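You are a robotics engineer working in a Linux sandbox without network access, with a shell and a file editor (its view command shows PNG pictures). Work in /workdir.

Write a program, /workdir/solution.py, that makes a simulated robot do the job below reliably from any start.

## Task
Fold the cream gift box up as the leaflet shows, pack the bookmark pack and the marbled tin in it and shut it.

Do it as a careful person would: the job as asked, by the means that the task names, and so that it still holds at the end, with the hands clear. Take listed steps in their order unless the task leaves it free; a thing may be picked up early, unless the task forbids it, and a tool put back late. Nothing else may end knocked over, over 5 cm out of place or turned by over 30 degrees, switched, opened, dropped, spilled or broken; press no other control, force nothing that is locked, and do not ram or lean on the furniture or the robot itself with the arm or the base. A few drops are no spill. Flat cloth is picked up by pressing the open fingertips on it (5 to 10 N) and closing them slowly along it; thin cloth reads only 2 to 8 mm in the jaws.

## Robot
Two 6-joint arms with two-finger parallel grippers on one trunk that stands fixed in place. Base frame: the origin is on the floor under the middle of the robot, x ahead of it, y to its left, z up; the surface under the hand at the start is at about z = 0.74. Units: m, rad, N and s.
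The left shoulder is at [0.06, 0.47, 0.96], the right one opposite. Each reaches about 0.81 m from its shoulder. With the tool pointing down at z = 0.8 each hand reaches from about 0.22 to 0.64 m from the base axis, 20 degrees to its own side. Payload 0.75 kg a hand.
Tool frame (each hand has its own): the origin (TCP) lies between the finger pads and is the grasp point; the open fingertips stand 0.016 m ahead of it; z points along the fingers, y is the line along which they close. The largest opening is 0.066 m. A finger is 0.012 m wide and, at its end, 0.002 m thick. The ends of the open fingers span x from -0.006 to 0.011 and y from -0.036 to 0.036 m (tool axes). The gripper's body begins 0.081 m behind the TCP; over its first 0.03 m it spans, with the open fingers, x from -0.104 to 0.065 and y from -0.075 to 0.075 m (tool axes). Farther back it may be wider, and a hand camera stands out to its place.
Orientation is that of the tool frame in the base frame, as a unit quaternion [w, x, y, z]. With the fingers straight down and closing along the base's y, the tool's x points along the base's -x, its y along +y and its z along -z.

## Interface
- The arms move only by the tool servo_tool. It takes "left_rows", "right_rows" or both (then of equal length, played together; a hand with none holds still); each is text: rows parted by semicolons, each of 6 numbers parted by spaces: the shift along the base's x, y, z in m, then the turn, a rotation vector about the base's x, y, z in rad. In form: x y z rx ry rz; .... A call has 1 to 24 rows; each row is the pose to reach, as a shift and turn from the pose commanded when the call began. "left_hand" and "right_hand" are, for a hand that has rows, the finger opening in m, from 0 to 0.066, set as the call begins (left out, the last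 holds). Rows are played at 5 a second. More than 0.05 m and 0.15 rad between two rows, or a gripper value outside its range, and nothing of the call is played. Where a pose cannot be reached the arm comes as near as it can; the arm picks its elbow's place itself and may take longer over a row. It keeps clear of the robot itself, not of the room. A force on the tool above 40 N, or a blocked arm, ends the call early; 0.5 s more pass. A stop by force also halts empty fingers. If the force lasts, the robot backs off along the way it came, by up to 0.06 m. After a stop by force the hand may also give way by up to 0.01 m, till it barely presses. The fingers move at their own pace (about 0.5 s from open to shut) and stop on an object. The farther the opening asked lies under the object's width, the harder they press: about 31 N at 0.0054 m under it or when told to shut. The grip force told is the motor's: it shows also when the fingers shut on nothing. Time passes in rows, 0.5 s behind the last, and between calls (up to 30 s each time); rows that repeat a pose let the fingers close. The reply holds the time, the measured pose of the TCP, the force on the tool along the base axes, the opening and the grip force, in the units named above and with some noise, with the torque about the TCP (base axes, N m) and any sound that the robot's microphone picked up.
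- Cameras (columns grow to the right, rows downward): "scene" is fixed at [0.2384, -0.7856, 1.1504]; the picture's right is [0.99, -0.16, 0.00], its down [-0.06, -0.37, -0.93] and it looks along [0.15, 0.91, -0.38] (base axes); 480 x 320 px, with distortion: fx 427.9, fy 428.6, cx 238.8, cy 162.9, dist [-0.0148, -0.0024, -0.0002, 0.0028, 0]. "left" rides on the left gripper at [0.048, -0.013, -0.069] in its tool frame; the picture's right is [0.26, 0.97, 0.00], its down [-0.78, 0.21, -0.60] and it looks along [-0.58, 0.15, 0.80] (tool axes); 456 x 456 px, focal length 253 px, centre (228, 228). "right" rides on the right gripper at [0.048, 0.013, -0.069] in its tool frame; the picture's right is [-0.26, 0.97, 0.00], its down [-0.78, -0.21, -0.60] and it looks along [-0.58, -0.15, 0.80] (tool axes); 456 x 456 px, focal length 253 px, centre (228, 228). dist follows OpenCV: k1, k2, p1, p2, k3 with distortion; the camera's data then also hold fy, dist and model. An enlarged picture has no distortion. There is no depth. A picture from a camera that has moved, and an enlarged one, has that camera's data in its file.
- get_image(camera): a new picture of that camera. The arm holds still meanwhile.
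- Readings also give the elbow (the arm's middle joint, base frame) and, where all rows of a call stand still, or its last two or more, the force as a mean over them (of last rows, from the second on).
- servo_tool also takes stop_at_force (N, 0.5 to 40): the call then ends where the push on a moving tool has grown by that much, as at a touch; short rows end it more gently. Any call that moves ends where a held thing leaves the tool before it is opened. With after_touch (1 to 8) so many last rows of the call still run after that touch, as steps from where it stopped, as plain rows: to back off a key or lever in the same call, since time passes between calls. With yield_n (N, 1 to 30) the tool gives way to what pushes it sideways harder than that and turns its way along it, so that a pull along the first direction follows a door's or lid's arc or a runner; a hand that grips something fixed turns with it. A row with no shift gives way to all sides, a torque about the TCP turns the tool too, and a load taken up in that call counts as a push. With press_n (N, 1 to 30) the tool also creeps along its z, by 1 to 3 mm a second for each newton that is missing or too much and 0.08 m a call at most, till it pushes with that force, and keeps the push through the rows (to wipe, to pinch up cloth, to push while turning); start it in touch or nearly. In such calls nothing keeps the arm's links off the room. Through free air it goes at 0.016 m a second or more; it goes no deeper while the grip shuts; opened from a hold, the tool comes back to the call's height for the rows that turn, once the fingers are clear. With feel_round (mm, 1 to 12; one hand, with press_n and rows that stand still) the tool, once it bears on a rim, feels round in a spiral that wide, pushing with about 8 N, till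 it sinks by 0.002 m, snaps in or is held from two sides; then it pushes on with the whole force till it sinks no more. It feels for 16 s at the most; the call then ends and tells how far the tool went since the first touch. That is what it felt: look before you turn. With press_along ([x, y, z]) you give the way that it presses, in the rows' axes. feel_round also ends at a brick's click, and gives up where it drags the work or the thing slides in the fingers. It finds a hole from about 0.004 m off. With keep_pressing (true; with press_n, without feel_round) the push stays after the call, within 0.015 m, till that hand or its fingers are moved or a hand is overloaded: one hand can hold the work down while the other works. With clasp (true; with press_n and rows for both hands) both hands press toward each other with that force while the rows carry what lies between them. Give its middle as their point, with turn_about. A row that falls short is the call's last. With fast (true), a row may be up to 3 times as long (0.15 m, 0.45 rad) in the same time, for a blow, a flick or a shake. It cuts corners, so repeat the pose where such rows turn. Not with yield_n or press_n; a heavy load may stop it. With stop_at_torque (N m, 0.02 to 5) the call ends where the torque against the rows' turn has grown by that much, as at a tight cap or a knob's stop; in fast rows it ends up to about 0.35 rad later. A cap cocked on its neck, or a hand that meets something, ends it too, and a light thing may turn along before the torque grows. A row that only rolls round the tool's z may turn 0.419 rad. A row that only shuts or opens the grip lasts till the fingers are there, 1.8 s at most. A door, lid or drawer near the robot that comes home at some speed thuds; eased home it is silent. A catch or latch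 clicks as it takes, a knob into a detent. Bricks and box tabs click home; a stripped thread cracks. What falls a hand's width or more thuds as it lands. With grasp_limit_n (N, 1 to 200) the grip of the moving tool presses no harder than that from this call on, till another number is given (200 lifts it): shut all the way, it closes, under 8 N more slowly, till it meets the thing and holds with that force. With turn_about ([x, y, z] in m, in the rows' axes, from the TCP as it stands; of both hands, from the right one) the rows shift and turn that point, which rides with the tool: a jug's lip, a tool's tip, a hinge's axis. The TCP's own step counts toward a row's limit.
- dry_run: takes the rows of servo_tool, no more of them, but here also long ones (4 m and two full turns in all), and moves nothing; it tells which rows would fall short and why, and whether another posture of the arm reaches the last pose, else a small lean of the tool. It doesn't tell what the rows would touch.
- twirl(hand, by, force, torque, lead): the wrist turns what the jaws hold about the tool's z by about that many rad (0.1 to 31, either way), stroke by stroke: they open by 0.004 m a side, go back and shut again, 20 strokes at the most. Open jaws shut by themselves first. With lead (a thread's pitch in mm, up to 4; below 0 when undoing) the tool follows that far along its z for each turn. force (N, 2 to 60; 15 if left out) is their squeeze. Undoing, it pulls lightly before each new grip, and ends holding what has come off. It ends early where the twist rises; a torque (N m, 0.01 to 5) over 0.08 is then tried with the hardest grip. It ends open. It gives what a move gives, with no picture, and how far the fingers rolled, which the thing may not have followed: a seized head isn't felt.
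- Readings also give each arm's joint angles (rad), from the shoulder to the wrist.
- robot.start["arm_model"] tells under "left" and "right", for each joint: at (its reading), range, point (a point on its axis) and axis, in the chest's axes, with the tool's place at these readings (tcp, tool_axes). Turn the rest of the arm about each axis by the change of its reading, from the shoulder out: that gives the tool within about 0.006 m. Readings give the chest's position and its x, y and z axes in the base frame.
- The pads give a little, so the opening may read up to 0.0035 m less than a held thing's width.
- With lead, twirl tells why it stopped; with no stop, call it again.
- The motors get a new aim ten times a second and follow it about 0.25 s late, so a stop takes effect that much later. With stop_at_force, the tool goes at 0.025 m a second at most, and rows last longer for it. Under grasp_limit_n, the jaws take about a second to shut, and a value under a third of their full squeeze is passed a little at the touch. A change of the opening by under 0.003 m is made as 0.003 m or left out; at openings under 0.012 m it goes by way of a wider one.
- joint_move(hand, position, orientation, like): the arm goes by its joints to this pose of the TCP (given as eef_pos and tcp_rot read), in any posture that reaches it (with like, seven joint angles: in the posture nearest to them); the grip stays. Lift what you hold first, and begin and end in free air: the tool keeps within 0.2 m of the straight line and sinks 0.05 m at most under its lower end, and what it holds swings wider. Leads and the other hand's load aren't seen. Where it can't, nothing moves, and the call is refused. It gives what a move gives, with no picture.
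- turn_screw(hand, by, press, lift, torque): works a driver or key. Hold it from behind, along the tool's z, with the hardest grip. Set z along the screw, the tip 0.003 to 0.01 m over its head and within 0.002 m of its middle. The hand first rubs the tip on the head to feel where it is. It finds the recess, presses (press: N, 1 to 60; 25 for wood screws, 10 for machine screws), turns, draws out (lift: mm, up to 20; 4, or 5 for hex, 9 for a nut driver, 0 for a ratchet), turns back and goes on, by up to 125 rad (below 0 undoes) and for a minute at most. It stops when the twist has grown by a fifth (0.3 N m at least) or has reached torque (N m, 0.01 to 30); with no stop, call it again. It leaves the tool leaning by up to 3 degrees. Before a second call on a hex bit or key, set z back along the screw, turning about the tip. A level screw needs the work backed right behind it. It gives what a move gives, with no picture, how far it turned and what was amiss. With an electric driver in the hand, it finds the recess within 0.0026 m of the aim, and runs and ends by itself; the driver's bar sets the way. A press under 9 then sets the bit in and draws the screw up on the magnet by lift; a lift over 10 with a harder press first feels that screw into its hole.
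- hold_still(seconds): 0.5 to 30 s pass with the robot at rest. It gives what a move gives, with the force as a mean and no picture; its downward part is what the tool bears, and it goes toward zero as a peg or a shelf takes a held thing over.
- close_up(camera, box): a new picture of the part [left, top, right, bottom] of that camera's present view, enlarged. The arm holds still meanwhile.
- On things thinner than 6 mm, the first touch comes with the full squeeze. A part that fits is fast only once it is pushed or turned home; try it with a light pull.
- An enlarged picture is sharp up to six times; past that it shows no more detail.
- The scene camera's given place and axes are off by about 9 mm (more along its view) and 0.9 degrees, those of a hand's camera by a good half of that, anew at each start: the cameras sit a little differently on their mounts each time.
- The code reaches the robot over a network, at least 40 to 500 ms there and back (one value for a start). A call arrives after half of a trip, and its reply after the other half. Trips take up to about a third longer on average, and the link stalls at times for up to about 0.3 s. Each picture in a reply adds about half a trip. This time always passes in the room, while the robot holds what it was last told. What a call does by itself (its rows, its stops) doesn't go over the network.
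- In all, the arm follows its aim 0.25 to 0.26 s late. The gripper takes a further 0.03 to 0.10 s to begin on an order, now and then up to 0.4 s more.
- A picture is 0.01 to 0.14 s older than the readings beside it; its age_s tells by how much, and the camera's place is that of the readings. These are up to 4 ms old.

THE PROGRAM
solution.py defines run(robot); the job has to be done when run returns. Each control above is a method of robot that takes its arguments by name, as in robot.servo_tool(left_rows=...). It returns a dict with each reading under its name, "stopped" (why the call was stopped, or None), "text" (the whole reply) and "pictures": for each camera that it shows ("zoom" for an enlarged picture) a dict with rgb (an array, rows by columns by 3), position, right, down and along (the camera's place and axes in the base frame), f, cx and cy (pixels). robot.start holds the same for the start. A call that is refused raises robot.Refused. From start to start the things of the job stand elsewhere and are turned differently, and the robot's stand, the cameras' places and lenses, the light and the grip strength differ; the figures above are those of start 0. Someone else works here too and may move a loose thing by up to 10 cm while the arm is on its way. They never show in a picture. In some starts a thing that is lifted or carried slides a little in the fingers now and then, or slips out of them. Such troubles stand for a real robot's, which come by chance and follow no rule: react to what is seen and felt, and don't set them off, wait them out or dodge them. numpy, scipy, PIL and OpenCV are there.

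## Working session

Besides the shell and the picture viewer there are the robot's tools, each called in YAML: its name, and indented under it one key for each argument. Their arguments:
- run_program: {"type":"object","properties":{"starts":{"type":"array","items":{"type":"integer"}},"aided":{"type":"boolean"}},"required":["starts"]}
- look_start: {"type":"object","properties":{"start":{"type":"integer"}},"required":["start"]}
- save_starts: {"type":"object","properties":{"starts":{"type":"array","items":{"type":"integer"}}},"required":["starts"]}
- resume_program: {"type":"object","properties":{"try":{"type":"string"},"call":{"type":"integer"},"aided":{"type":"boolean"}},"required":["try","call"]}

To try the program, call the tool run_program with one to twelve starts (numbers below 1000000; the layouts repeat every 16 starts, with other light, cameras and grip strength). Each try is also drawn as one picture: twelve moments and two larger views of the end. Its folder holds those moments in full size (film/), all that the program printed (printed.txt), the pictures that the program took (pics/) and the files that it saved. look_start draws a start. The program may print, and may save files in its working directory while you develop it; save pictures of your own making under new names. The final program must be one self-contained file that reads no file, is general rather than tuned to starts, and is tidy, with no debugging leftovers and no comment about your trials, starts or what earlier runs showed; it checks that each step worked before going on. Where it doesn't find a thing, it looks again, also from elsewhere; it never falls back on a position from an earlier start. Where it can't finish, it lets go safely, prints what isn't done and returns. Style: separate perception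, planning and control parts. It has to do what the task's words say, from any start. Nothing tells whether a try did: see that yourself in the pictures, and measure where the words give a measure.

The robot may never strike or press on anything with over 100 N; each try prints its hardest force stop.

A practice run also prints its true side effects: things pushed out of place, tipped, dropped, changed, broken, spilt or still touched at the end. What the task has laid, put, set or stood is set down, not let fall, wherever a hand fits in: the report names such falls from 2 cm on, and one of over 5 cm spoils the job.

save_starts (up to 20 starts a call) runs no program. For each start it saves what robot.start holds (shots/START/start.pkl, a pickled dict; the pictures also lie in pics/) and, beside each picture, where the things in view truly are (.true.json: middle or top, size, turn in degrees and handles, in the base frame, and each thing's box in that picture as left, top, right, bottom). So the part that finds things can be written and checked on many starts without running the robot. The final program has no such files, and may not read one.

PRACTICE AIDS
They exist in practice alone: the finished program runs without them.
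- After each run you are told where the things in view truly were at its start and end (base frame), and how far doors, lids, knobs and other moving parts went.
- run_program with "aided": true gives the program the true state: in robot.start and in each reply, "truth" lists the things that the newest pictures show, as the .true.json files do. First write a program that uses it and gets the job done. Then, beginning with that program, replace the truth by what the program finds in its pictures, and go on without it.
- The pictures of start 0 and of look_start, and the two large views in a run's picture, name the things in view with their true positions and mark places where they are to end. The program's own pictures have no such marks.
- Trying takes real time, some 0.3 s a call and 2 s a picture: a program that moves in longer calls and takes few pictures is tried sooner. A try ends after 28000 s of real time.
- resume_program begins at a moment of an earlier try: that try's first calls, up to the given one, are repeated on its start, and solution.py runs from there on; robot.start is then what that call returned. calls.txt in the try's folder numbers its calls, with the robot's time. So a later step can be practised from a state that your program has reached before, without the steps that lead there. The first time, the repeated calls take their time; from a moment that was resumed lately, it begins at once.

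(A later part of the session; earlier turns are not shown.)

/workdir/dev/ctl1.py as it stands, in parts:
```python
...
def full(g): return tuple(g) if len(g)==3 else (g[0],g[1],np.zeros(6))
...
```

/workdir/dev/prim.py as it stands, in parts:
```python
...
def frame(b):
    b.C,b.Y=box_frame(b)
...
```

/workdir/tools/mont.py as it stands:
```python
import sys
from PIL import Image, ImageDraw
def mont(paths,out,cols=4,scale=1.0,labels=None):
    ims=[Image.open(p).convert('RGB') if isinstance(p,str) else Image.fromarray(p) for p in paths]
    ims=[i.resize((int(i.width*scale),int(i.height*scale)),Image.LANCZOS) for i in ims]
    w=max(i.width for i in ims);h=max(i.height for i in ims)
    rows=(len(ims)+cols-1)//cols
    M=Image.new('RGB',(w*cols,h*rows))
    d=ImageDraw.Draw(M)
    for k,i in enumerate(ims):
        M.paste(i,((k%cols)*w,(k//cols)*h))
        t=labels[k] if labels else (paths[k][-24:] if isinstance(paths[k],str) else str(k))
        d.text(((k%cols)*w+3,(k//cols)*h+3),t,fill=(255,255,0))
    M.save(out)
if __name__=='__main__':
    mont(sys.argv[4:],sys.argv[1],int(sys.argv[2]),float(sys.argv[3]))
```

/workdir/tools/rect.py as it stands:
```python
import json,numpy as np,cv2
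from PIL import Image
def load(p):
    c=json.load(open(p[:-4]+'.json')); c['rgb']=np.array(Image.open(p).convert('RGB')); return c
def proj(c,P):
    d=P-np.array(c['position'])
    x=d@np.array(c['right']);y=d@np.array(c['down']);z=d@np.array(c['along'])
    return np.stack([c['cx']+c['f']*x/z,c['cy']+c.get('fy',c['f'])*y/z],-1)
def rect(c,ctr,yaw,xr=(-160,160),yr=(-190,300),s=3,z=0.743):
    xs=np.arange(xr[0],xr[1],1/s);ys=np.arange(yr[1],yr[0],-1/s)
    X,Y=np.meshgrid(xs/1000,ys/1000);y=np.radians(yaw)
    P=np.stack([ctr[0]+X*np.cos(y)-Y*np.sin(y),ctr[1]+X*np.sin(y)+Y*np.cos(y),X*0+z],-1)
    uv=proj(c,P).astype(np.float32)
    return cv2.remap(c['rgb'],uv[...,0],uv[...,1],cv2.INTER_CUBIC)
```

run_program:
  starts: [12]

```text
start 12: the program ran to its end; ended at 6 s after 38 calls; force stops 0; side effects: none; picture: runs/057_start12/film.png
truly, at the start (base frame, m): cream gift box middle [0.387, 0.029, 0.741], turned 2.0 degrees; bookmark pack middle [0.295, -0.261, 0.749], turned -161.0 degrees; cream gift box inside top [0.387, 0.031, 0.743], turned 2.0 degrees; marbled tin middle [0.39, -0.251, 0.75], turned 44.0 degrees; cream gift box back wall middle [0.384, 0.119, 0.741], turned to -0.0 degrees (shut 90.0, open 0.0); cream gift box left back ear middle [0.269, 0.115, 0.741], turned to 0.0 degrees (shut 90.0, open 0.0); cream gift box left side middle [0.272, 0.026, 0.741], turned to 0.0 degrees (shut 90.0, open 0.0); cream gift box lid middle [0.382, 0.204, 0.741], turned to -0.0 degrees (shut 90.0, open 0.0); cream gift box left lid wing middle [0.277, 0.204, 0.741], turned to 0.0 degrees (shut 90.0, open 0.0); cream gift box front wall middle [0.389, -0.061, 0.741], turned to -0.0 degrees (shut 90.0, open 0.0); cream gift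 box right back ear middle [0.499, 0.122, 0.741], turned to 0.0 degrees (shut 90.0, open 0.0); cream gift box left front ear middle [0.274, -0.067, 0.741], turned to -0.0 degrees (shut 90.0, open 0.0); cream gift box right side middle [0.502, 0.032, 0.741], turned to 0.0 degrees (shut 90.0, open 0.0); cream gift box inner wall middle [0.391, -0.115, 0.741], turned to 0.0 degrees (shut 90.0, open 0.0); cream gift box wall top middle [0.39, -0.088, 0.741], turned to -0.0 degrees (shut 90.0, open 0.0); cream gift box right lid wing middle [0.486, 0.21, 0.741], turned to 0.0 degrees (shut 90.0, open 0.0)
truly, at the end (base frame, m): cream gift box middle [0.387, 0.029, 0.741], turned 2.0 degrees; bookmark pack middle [0.295, -0.261, 0.749], turned -161.0 degrees; cream gift box inside top [0.387, 0.031, 0.743], turned 2.0 degrees; marbled tin middle [0.39, -0.251, 0.75], turned 44.0 degrees; cream gift box inner wall middle [0.391, -0.115, 0.741], turned to 0.0 degrees (shut 90.0, open 0.0); cream gift box wall top middle [0.39, -0.088, 0.741], turned to -0.0 degrees (shut 90.0, open 0.0); cream gift box front wall middle [0.389, -0.061, 0.741], turned to -0.0 degrees (shut 90.0, open 0.0); cream gift box left front ear middle [0.274, -0.067, 0.741], turned to -0.0 degrees (shut 90.0, open 0.0); cream gift box right front ear middle [0.504, -0.06, 0.741], turned to -0.0 degrees (shut 90.0, open 0.0); cream gift box back wall middle [0.384, 0.119, 0.741], turned to -0.0 degrees (shut 90.0, open 0.0); cream gift box left back ear middle [0.269, 0.115, 0.741], turned to 0.0 degrees (shut 90.0, open 0.0); cream gift box left side middle [0.272, 0.026, 0.741], turned to 0.0 degrees (shut 90.0, open 0.0); cream gift box lid middle [0.382, 0.204, 0.741], turned to -0.0 degrees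 (shut 90.0, open 0.0); cream gift box left lid wing middle [0.277, 0.204, 0.741], turned to 0.0 degrees (shut 90.0, open 0.0); cream gift box right back ear middle [0.499, 0.122, 0.741], turned to 0.0 degrees (shut 90.0, open 0.0); cream gift box right side middle [0.502, 0.032, 0.741], turned to 0.0 degrees (shut 90.0, open 0.0)
truly, parts that move: cream gift box back wall turns from 90 (shut) to 0 (open) degrees: -0 at the start, -0 to -0 on the way, -0 at the end; cream gift box left back ear turns from 90 (shut) to 0 (open) degrees: 0 at the start, 0 to 0 on the way, 0 at the end; cream gift box left side turns from 90 (shut) to 0 (open) degrees: 0 at the start, 0 to 0 on the way, 0 at the end; cream gift box lid turns from 90 (shut) to 0 (open) degrees: -0 at the start, -0 to -0 on the way, -0 at the end; cream gift box left lid wing turns from 90 (shut) to 0 (open) degrees: 0 at the start, 0 to 0 on the way, 0 at the end; cream gift box front wall turns from 90 (shut) to 0 (open) degrees: -0 at the start, -0 to -0 on the way, -0 at the end; cream gift box right back ear turns from 90 (shut) to 0 (open) degrees: 0 at the start, 0 to 0 on the way, 0 at the end; cream gift box left front ear turns from 90 (shut) to 0 (open) degrees: -0 at the start, -0 to -0 on the way, -0 at the end
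arm would meet the robot's body; short by 0.006 m and 0.0 rad; no clear posture reaches the last p
0.1 y=+y lean-x35 0.745 left hand would fall short: row 13, 14, 15, 16, 17, 18, 19, 20, 21, 22, 23, 24 (row 13: the arm would meet the robot's body; short by 0.006 m and 0.0 
0.1 y=+y lean-x35 0.83 left hand would fall short: row 23, 24 (row 23: the arm would meet the robot's body; short by 0.01 m and 0.0 rad; no clear posture reaches the last po
0.22 y=+x 0.745 left hand would fall short: row 17, 18, 19, 20, 21, 22, 23, 24 (row 17: the arm would meet the robot's body; short by 0.01 m and 0.0 rad; no clear pos
0.22 y=+x 0.83 left hand would fall short: row 20, 21, 22, 23, 24 (row 20: the arm would meet the robot's body; short by 0.004 m and 0.0 rad; no clear posture reache
0.22 y=-x 0.745 left hand would fall short: row 17, 18, 19, 20, 21, 22, 23, 24 (row 17: the arm would meet the robot's body; short by 0.013 m and 0.0 rad; no clear po
0.22 y=-x 0.83 left hand would fall short: row 20, 21, 22, 23, 24 (row 20: the arm would meet the robot's body; short by 0.004 m and 0.0 rad; no clear posture reache
0.22 y=+y 0.745 left hand would fall short: row 19, 20, 21, 22, 23, 24 (row 19: the arm would meet the robot's body; short by 0.013 m and 0.0 rad; no clear posture re
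0.22 y=+y 0.83 left hand would fall short: row 23, 24 (row 23: the arm would meet the robot's body; short by 0.005 m and 0.0 rad; no clear posture reaches the last p
0.22 y=+x lean-x20 0.745 left hand would fall short: row 13, 14, 15, 16, 17, 18, 19, 20, 21, 22, 23, 24 (row 13: the arm would meet the robot's body; short by 0.008 m and 0.0 
0.22 y=+x lean-x20 0.83 left hand would fall short: row 19, 20, 21, 22, 23, 24 (row 19: the arm would meet the robot's body; short by 0.005 m and 0.0 rad; no clear posture re
0.22 y=+y lean-x20 0.745 left hand would fall short: row 15, 16, 17, 18, 19, 20, 21, 22, 23, 24 (row 15: the arm would meet the robot's body; short by 0.011 m and 0.0 rad; no 
0.22 y=+y lean-x20 0.83 left hand would fall short: row 23, 24 (row 23: the arm would meet the robot's body; short by 0.006 m and 0.0 rad; no clear posture reaches the last p
0.22 y=+y lean-x35 0.745 left hand would fall short: row 13, 14, 15, 16, 17, 18, 19, 20, 21, 22, 23, 24 (row 13: the arm would meet the robot's body; short by 0.006 m and 0.0 
0.22 y=+y lean-x35 0.83 left hand would fall short: row 23, 24 (row 23: the arm would meet the robot's body; short by 0.01 m and 0.0 rad; no clear posture reaches the last po
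```

```bash
cd /workdir && python3 - <<'EOF'
import re
for l in open('runs/057_start12/printed.txt'):
    m=re.match(r'([\d.]+) (.*) (0.745|0.83) left hand would fall short: (.*)',l)
    if m:
        n=re.search(r'\(row (\d+): (.{0,45})',m[4]); print(m[1],m[2],m[3],'xmin',400-10*(int(n[1])-1) if n else m[4][:60],n[2] if n and 'body' not in n[2] else '')
EOF
```

```text
0.0 y=+x 0.745 xmin 240 
0.0 y=+x 0.83 xmin 210 
0.0 y=-x 0.745 xmin 240 
0.0 y=-x 0.83 xmin 210 
0.0 y=+y 0.745 xmin 220 
0.0 y=+y 0.83 xmin 180 
0.0 y=+x lean-x20 0.745 xmin 280 
0.0 y=+x lean-x20 0.83 xmin 220 
0.0 y=+y lean-x20 0.745 xmin 260 
0.0 y=+y lean-x20 0.83 xmin 180 
0.0 y=+y lean-x35 0.745 xmin 280 
0.0 y=+y lean-x35 0.83 xmin 180 
0.1 y=+x 0.745 xmin 240 
0.1 y=+x 0.83 xmin 210 
0.1 y=-x 0.745 xmin 240 
0.1 y=-x 0.83 xmin 210 
0.1 y=+y 0.745 xmin 220 
0.1 y=+y 0.83 xmin 180 
0.1 y=+x lean-x20 0.745 xmin 280 
0.1 y=+x lean-x20 0.83 xmin 220 
0.1 y=+y lean-x20 0.745 xmin 260 
0.1 y=+y lean-x20 0.83 xmin 180 
0.1 y=+y lean-x35 0.745 xmin 280 
0.1 y=+y lean-x35 0.83 xmin 180 
0.22 y=+x 0.745 xmin 240 
0.22 y=+x 0.83 xmin 210 
0.22 y=-x 0.745 xmin 240 
0.22 y=-x 0.83 xmin 210 
0.22 y=+y 0.745 xmin 220 
0.22 y=+y 0.83 xmin 180 
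0.22 y=+x lean-x20 0.745 xmin 280 
0.22 y=+x lean-x20 0.83 xmin 220 
0.22 y=+y lean-x20 0.745 xmin 260 
0.22 y=+y lean-x20 0.83 xmin 180 
0.22 y=+y lean-x35 0.745 xmin 280 
0.22 y=+y lean-x35 0.83 xmin 180 
```

```bash
cd /workdir
ls runs/053_start12/pics runs/053_start12/film runs/038_start12/pics | head -40; python3 tools/mont.py tmp/m.png 2 1.3 $(ls runs/053_start12/pics/*zoom.png | tail -1) $(ls runs/055_start12/pics/*zoom.png | tail -1) $(ls runs/038_start12/pics/*zoom.png | head -1) $(ls runs/050_start12/pics/*zoom.png | head -1)
```

```text
runs/038_start12/pics:
079_zoom.json
079_zoom.png
080_scene.json
080_scene.png
180_zoom.json
180_zoom.png
183_zoom.json
183_zoom.png
185_zoom.json
185_zoom.png
190_zoom.json
190_zoom.png

runs/053_start12/film:
00_277s.png
01_292s.png
02_309s.png
03_326s.png
04_339s.png
05_360s.png
06_360s.png
07_380s.png
08_401s.png
09_424s.png
10_447s.png
11_456s.png

runs/053_start12/pics:
257_scene.json
257_scene.png
331_zoom.json
331_zoom.png
```

View /workdir/tmp/m.png

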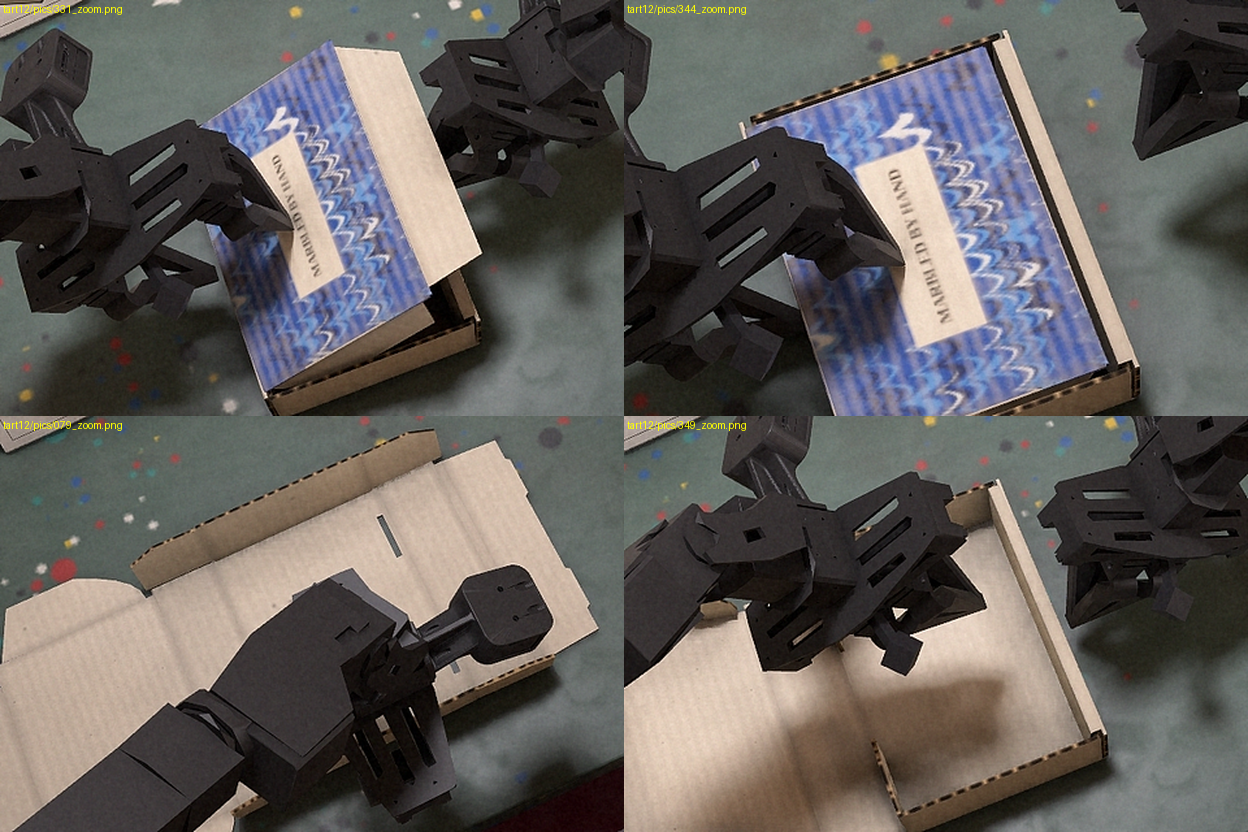

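```bash
mkdir -p /workdir/src && cd /workdir && cat > src/a_geometry.py <<'EOF'
"""Folds the gift box, packs the bookmark pack and the tin in it, and shuts it.

Lengths are in mm and forces in N. Joint angles are in rad, all other angles in degrees.
A spot is (x, y, yaw) on the table. In the box's own frame x runs along the front wall,
y from the front wall to the lid and z up from the table.

The parts: geometry, shapes of the things, perception, planning, control, skills, the job.
"""
import itertools
import re
from collections import namedtuple

import cv2
import numpy as np
from scipy import ndimage
from scipy.optimize import least_squares
from scipy.spatial.transform import Rotation


class Trouble(Exception):
    """A step did not go as planned."""


# ======================================================================================
# Geometry
# ======================================================================================

DEG = np.pi / 180
UP = np.array([0., 0., 1.])
TABLE = 740.
HANDS = ('left', 'right')
SHOULDER = {'left': np.array([60., 470., 960.]), 'right': np.array([60., -470., 960.])}
UPPER_ARM = np.array([59.55, 0., 300.])
FOREARM = 300.
WRIST_TO_TCP = 199.8
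TIP = np.array([2.5, 0., 16.])  # between the fingertips, in the tool frame
WIDE = 66.

# Balls (x, y, z, radius) that fill the hand, in the tool frame.
HAND_BALLS = np.array([(2, 25, 0, 16), (2, -25, 0, 16), (0, 30, -45, 30), (0, -30, -45, 30),
                       (0, 55, -100, 22), (0, -55, -100, 22), (-80, 0, -105, 26),
                       (45, 0, -90, 24), (0, 0, -140, 45), (0, 0, -200, 45)], float)


def sind(angle):
    return np.sin(angle * DEG)


def cosd(angle):
    return np.cos(angle * DEG)


def heading(angle):
    return np.array([cosd(angle), sind(angle)])


def wrapped(angle):
    return (angle + 180) % 360 - 180


def unit(vector):
    return vector / np.maximum(np.linalg.norm(vector, axis=-1, keepdims=True), 1e-9)


def rotation(vector):
    return Rotation.from_rotvec(vector).as_matrix()


def rotvec(matrix):
    return Rotation.from_matrix(matrix).as_rotvec()


def about(axis, radians):
    """Rotation matrices about coordinate axis 0, 1 or 2."""
    i, j = (axis + 1) % 3, (axis + 2) % 3
    matrix = np.zeros(np.shape(radians) + (3, 3))
    matrix[..., axis, axis] = 1
    matrix[..., i, i] = matrix[..., j, j] = np.cos(radians)
    matrix[..., j, i] = np.sin(radians)
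    matrix[..., i, j] = -np.sin(radians)
    return matrix


def frame_of(spot):
    """Axes and origin of one spot or of many."""
    spot = np.asarray(spot, float)
    return about(2, spot[..., 2] * DEG), spot * [1, 1, 0] + TABLE * UP


def to_world(spot, points):
    axes, origin = frame_of(spot)
    return np.atleast_2d(points) @ np.swapaxes(axes, -1, -2) + origin[..., None, :]


def to_local(spot, points):
    axes, origin = frame_of(spot)
    return (points - origin) @ axes


def grid(*axes):
    return np.stack(np.meshgrid(*axes, indexing='ij'), -1).reshape(-1, len(axes)).astype(float)


def arm_frames(hand, joints):
    """The TCP, the tool's axes, and each joint's axis and a point on it."""
    turns = list(itertools.accumulate(map(about, (2, 1, 1, 2, 1, 2), joints), np.matmul))
    shoulder = SHOULDER[hand]
    elbow = shoulder + turns[1] @ UPPER_ARM
    wrist = elbow + FOREARM * turns[2][:, 2]
    axes = np.array([turn[:, k] for turn, k in zip(turns, (2, 1, 1, 2, 1, 2))])
    pivots = np.array([shoulder, shoulder, elbow, wrist, wrist, wrist])
    return wrist + WRIST_TO_TCP * turns[5][:, 2], turns[5], axes, pivots


def tool_pose(hand, joints):
    return arm_frames(hand, joints)[:2]


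def joints_for(hand, tcp, turn):
    """Joint angles, elbow up, for one tool pose or for many."""
    x, y, z = np.moveaxis(tcp - WRIST_TO_TCP * turn[..., 2] - SHOULDER[hand], -1, 0)
    upper, crank = np.linalg.norm(UPPER_ARM), np.arctan2(UPPER_ARM[0], UPPER_ARM[2])
    bend = np.arccos(np.clip((x * x + y * y + z * z - upper ** 2 - FOREARM ** 2)
                             / (2 * upper * FOREARM), -1, 1))
    waist = np.arctan2(y, x)
    shoulder = (np.arctan2(np.hypot(x, y), z) - crank
                - np.arctan2(FOREARM * np.sin(bend), upper + FOREARM * np.cos(bend)))
    elbow = bend + crank
    rest = np.swapaxes(about(2, waist) @ about(1, shoulder + elbow), -1, -2) @ turn
    return np.stack([waist, shoulder, elbow, np.arctan2(rest[..., 1, 2], rest[..., 0, 2]),
                     np.arccos(np.clip(rest[..., 2, 2], -1, 1)),
                     np.arctan2(rest[..., 2, 1], -rest[..., 2, 0])], -1)


def hand_turn(closing, lean=(0, 0)):
    """Fingers down and closing along a level direction, the wrist leaning over by `lean`."""
    across = np.array([closing[0], closing[1], 0.])
    upright = np.stack([np.cross(across, -UP), across, -UP], 1)
    return rotation(np.cross(UP, [lean[0], lean[1], 0.]) * DEG) @ upright


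class Aim(namedtuple('Aim', 'tip turn force torque')):
    """A goal for a hand: the point between the fingertips, the tool's axes, and the force
    and the torque about the TCP (N m) that the hand is to exert there."""

    @property
    def tcp(self):
        return self.tip - self.turn @ TIP

    def shifted(self, shift):
        return self._replace(tip=self.tip + shift)

    def raised(self, height):
        return aim(self.tip + height * UP, self.turn)

    def at(self, spot):
        axes, origin = frame_of(spot)
        return Aim(axes @ self.tip + origin, axes @ self.turn, axes @ self.force, axes @ self.torque)

    def toward(self, other, part):
        turn = rotation(rotvec(other.turn @ self.turn.T) * part) @ self.turn
        mix = lambda a, b: a + (b - a) * part
        return Aim(mix(self.tip, other.tip), turn, mix(self.force, other.force),
                   mix(self.torque, other.torque))


def aim(point, turn, finger=0., push=(0, 0, 0)):
    """Puts on `point` the fingertip that lies `finger` off the middle, along the closing axis."""
    push = np.asarray(push, float)
    lever = turn @ (TIP + [0, finger, 0]) / 1000
    return Aim(np.asarray(point, float) - finger * turn[:, 1], turn, push, np.cross(lever, push))


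EOF
cat > src/b_shapes.py <<'EOF'
# ======================================================================================
# Shapes of the things
# ======================================================================================

CARD = 2.8  # thickness
HALF_WIDTH, HALF_DEPTH, WALL = 91.5, 66.6, 47.1
RIM, INNER, LID, FLAP = 6.7, 44., 122.9, 39.2
EAR_CREASE, WING_CREASE = 63.2, 87.
BLANK_MIDDLE = np.array([0., 55., 0.])

# Usual colours of the surfaces. Card turns from SHADED to LIT as it faces up.
COLOURS = {'table': (84, 100, 95), 'card': (205, 192, 178), 'shaded': (125, 98, 70),
           'cut': (70, 55, 40), 'print': (105, 120, 185), 'red': (175, 70, 65),
           'band': (195, 165, 130), 'green': (55, 125, 60), 'glare': (170, 205, 180),
           'metal': (50, 58, 52)}


def colour_code(rgb):
    """Brightness and two hues, such that light and colour cast only add a constant."""
    red, green, blue = np.moveaxis(np.log(np.asarray(rgb, np.float32) + 12), -1, 0)
    return np.stack([red, 3 * (red - green), 1.5 * (blue - green)], -1)


class Slab:
    """A convex outline with a thickness: one rigid piece of a thing."""

    def __init__(self, part, outline, low=0., high=CARD, looks=('card', 'card', 'cut'), creases=()):
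        corners = np.array(outline, float)
        self.part = part
        sides = np.roll(corners, -1, 0) - corners
        normals = unit(sides[:, ::-1] * [1, -1])
        normals *= np.sign(np.sum(normals * (corners - corners.mean(0)), 1))[:, None]
        self.normals = np.vstack([UP, -UP, np.c_[normals, np.zeros(len(corners))]])
        self.levels = np.r_[high, -low, np.sum(normals * corners, 1)]
        faces = list(looks[:2]) + ['card' if k in creases else looks[2] for k in range(len(corners))]
        self.codes = colour_code([COLOURS[face] for face in faces])
        self.is_card = np.array([face == 'card' for face in faces])
        self.corners = np.c_[corners, np.full(len(corners), high)]
        points, tangents = [], []
        for corner, side in zip(corners, sides):
            count = int(round(np.linalg.norm(side) / 7))
            for k, z in itertools.product(range(count), (low, high) if high - low > 1 else (high,)):
                points.append([*(corner + side * (k + .5) / count), z])
                tangents.append([*unit(side), 0])
        self.points, self.tangents = np.array(points), np.array(tangents)

    def first_hit(self, eye, rays):
        """For rays in the slab's own frame: how far off it is met (or inf), and on which face."""
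        slope = rays @ self.normals.T
        reach = (self.levels - self.normals @ eye) / np.where(abs(slope) < 1e-9, 1e-9, slope)
        entries = np.where(slope < 0, reach, -np.inf)
        entry, leaving = entries.max(1), np.where(slope >= 0, reach, np.inf).min(1)
        return np.where((entry > 0) & (entry < leaving), entry, np.inf), entries.argmax(1)


def mirrored(*right_half):
    return list(right_half) + [(-x, y) for x, y in reversed(right_half)]


def band(half_width, near, far):
    return mirrored((half_width, near), (half_width, far))


Crease = namedtuple('Crease', 'parent point outward')


def box_pieces():
    """The blank's creases and slabs, as it lies flat."""
    creases = {'front': Crease('base', (0, -HALF_DEPTH), (0, -1)),
               'rim': Crease('front', (0, -113.7), (0, -1)),
               'inner': Crease('rim', (0, -120.4), (0, -1)),
               'back': Crease('base', (0, HALF_DEPTH), (0, 1)),
               'lid': Crease('back', (0, 113.6), (0, 1)),
               'flap': Crease('lid', (0, 236.5), (0, 1))}
    slabs = [Slab('base', band(HALF_WIDTH, -HALF_DEPTH, HALF_DEPTH), creases=range(4)),
             Slab('front', band(HALF_WIDTH, -65.5, -114.5), creases=(1, 3)),
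             Slab('rim', band(88, -112.6, -121.5), creases=(1, 3)),
             Slab('inner', mirrored((88, -119.6), (85, -164.3)), creases=(3,)),
             Slab('back', band(HALF_WIDTH, 65.5, 113.6), creases=(1, 3)),
             Slab('lid', band(88, 112.5, 237), looks=('card', 'print', 'card')),
             Slab('flap', mirrored((82, 235.5), (70.5, 275.7)), creases=(3,))]
    for side, sign in (('near', -1), ('far', 1)):
        flip = lambda *corners: [(sign * x, y) for x, y in corners]
        wall, wing = side + ' side', side + ' wing'
        front_ear, back_ear = side + ' front ear', side + ' back ear'
        creases.update({wall: Crease('base', (sign * HALF_WIDTH, 0), (sign, 0)),
                        front_ear: Crease(wall, (0, -EAR_CREASE), (0, -1)),
                        back_ear: Crease(wall, (0, EAR_CREASE), (0, 1)),
                        wing: Crease('lid', (sign * WING_CREASE, 185), (sign, 0))})
        slabs += [
            Slab(wall, flip((90.4, -63.2), (138.7, -63.2), (138.7, 63.2), (90.4, 63.2)), creases=(0, 2, 3)),
            Slab(front_ear, flip((94, -62), (136.4, -62), (136.4, -103), (125.5, -122.2), (94, -122.2)),
                 creases=(0,)),
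            Slab(back_ear, flip((94, 62), (136.4, 62), (136.4, 98), (126, 116.7), (94, 116.7)), creases=(0,)),
            Slab(wing, flip((87, 231), (87, 120.5), (94, 120.5), (110, 133), (126, 165), (126, 217)),
                 creases=(0,)),
            Slab('inner', flip((32, -163), (67, -163), (65, -167.4), (34, -167.4))),
            Slab('base', flip((32, -61.7), (68.5, -61.7), (68.5, -57), (32, -57)), CARD, CARD + .1,
                 ('table',) * 3)]
    return creases, slabs


class Thing:
    """Slabs joined by creases. `values` holds the spot and then each crease's angle;
    `doubts` holds how far each of them may be off."""

    def __init__(self, name, slabs, creases=()):
        self.name, self.slabs, self.creases = name, slabs, dict(creases)
        self.index = {crease: 3 + k for k, crease in enumerate(self.creases)}
        self.values = np.zeros(3 + len(self.creases))
        self.doubts = np.r_[100., 100., 100., np.full(len(self.creases), .1)]

    @property
    def spot(self):
        return self.values[:3].copy()

    def __getitem__(self, crease):
        return self.values[self.index[crease]]

    def expect(self, crease, angle, doubt):
        self.values[self.index[crease]], self.doubts[self.index[crease]] = angle, doubt

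    def frames(self, values=None):
        """Axes and origin of each slab."""
        values = self.values if values is None else values
        parts = {'base': frame_of(values[:3])}
        for (name, crease), angle in zip(self.creases.items(), values[3:]):
            axes, origin = parts[crease.parent]
            x, y = crease.outward
            turn = about(0, y * angle * DEG) if y else about(1, -x * angle * DEG)
            pivot = np.array([*crease.point, CARD / 2])
            parts[name] = axes @ turn, origin + axes @ (pivot - turn @ pivot)
        return [parts[slab.part] for slab in self.slabs]

    def corners(self):
        """The slabs' corners in the thing's own frame."""
        frames = self.frames(np.r_[0, 0, 0, self.values[3:]])
        return np.vstack([slab.corners @ axes.T + origin - TABLE * UP
                          for slab, (axes, origin) in zip(self.slabs, frames)])


class Item(Thing):
    """A rigid thing to pack. Its width lies along its x."""

    def __init__(self, name, width, length, height, slabs):
        super().__init__(name, slabs)
        self.width, self.length, self.height = width, length, height
        self.is_round = width == length


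def make_box():
    creases, slabs = box_pieces()
    return Thing('box', slabs, creases)


def make_pack():
    return Item('bookmark pack', 42, 100, 18,
                [Slab('base', band(21, -50, 50), 0, 18, ('red',) * 3),
                 Slab('base', band(21.1, -17, 17), 0, 18.1, ('band',) * 3)])


def make_tin(look='green'):
    outline = [25.7 * heading(angle) for angle in range(0, 360, 18)]
    return Item('tin', 51, 51, 20, [Slab('base', outline, 0, 20, (look, look, 'metal'))])


EOF
python3 - <<'EOF'
import pickle,json,numpy as np
st=pickle.load(open('/workdir/shots/0/start.pkl','rb'))
print(st['left_tcp_rot'],st['left_eef_pos'],st['left_joint angles'],repr(st['pictures']['left']['right'][0]))
d=json.load(open('/workdir/shots/0/pics/000_right.true.json'))
for t in (d if isinstance(d,list) else d['things']):
    if 'tin' in t['name'] or 'pack' in t['name'] or 'left side' in t['name']: print(t)
EOF
cat > tmp/c1.py <<'EOF'
import sys; sys.path.insert(0,'tools')
from rect import *; from mont import mont
ims=[]
for s in (0,2,4,5,9,11,12,14):
    c=load(f'shots/{s}/pics/000_right.png'); d=json.load(open(f'shots/{s}/pics/000_right.true.json')); d=d if isinstance(d,list) else d['things']
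    for t in d:
        if t['name'] in('marbled tin','bookmark pack'): ims.append(rect(c,t['centre'],t['yaw'],(-80,80),(-80,80),1.5,0.758))
mont(ims,'tmp/m.png',6,1)
EOF
python3 tmp/c1.py
```

```text
[-0.004, 0.003, 1.0, 0.007] [0.346, 0.0666, 0.9769] [0.955, 0.508, 0.0, 1.117, 0.0, 1.532, 0.948] np.float64(-0.2514)
{'name': 'bookmark pack', 'centre': [0.539, -0.246, 0.749], 'size': [0.042, 0.1, 0.018], 'yaw': 161.0, 'tilt': 0, 'foot_top_z': [0.74, 0.758], 'box': [192, 198, 258, 232]}
{'name': 'marbled tin', 'centre': [0.386, -0.243, 0.75], 'size': [0.051, 0.051, 0.02], 'yaw': 3.0, 'tilt': 0, 'foot_top_z': [0.74, 0.76], 'box': [174, 90, 217, 137]}
{'name': 'cream gift box left side', 'centre': [0.485, 0.113, 0.741], 'moves': 'turns', 'axis': [0.07, -1.0, 0.0], 'pivot': [0.461, 0.112, 0.741], 'now': 0.0, 'shut_open': [90.0, 0.0], 'box': [433, 117, 456, 153]}
```

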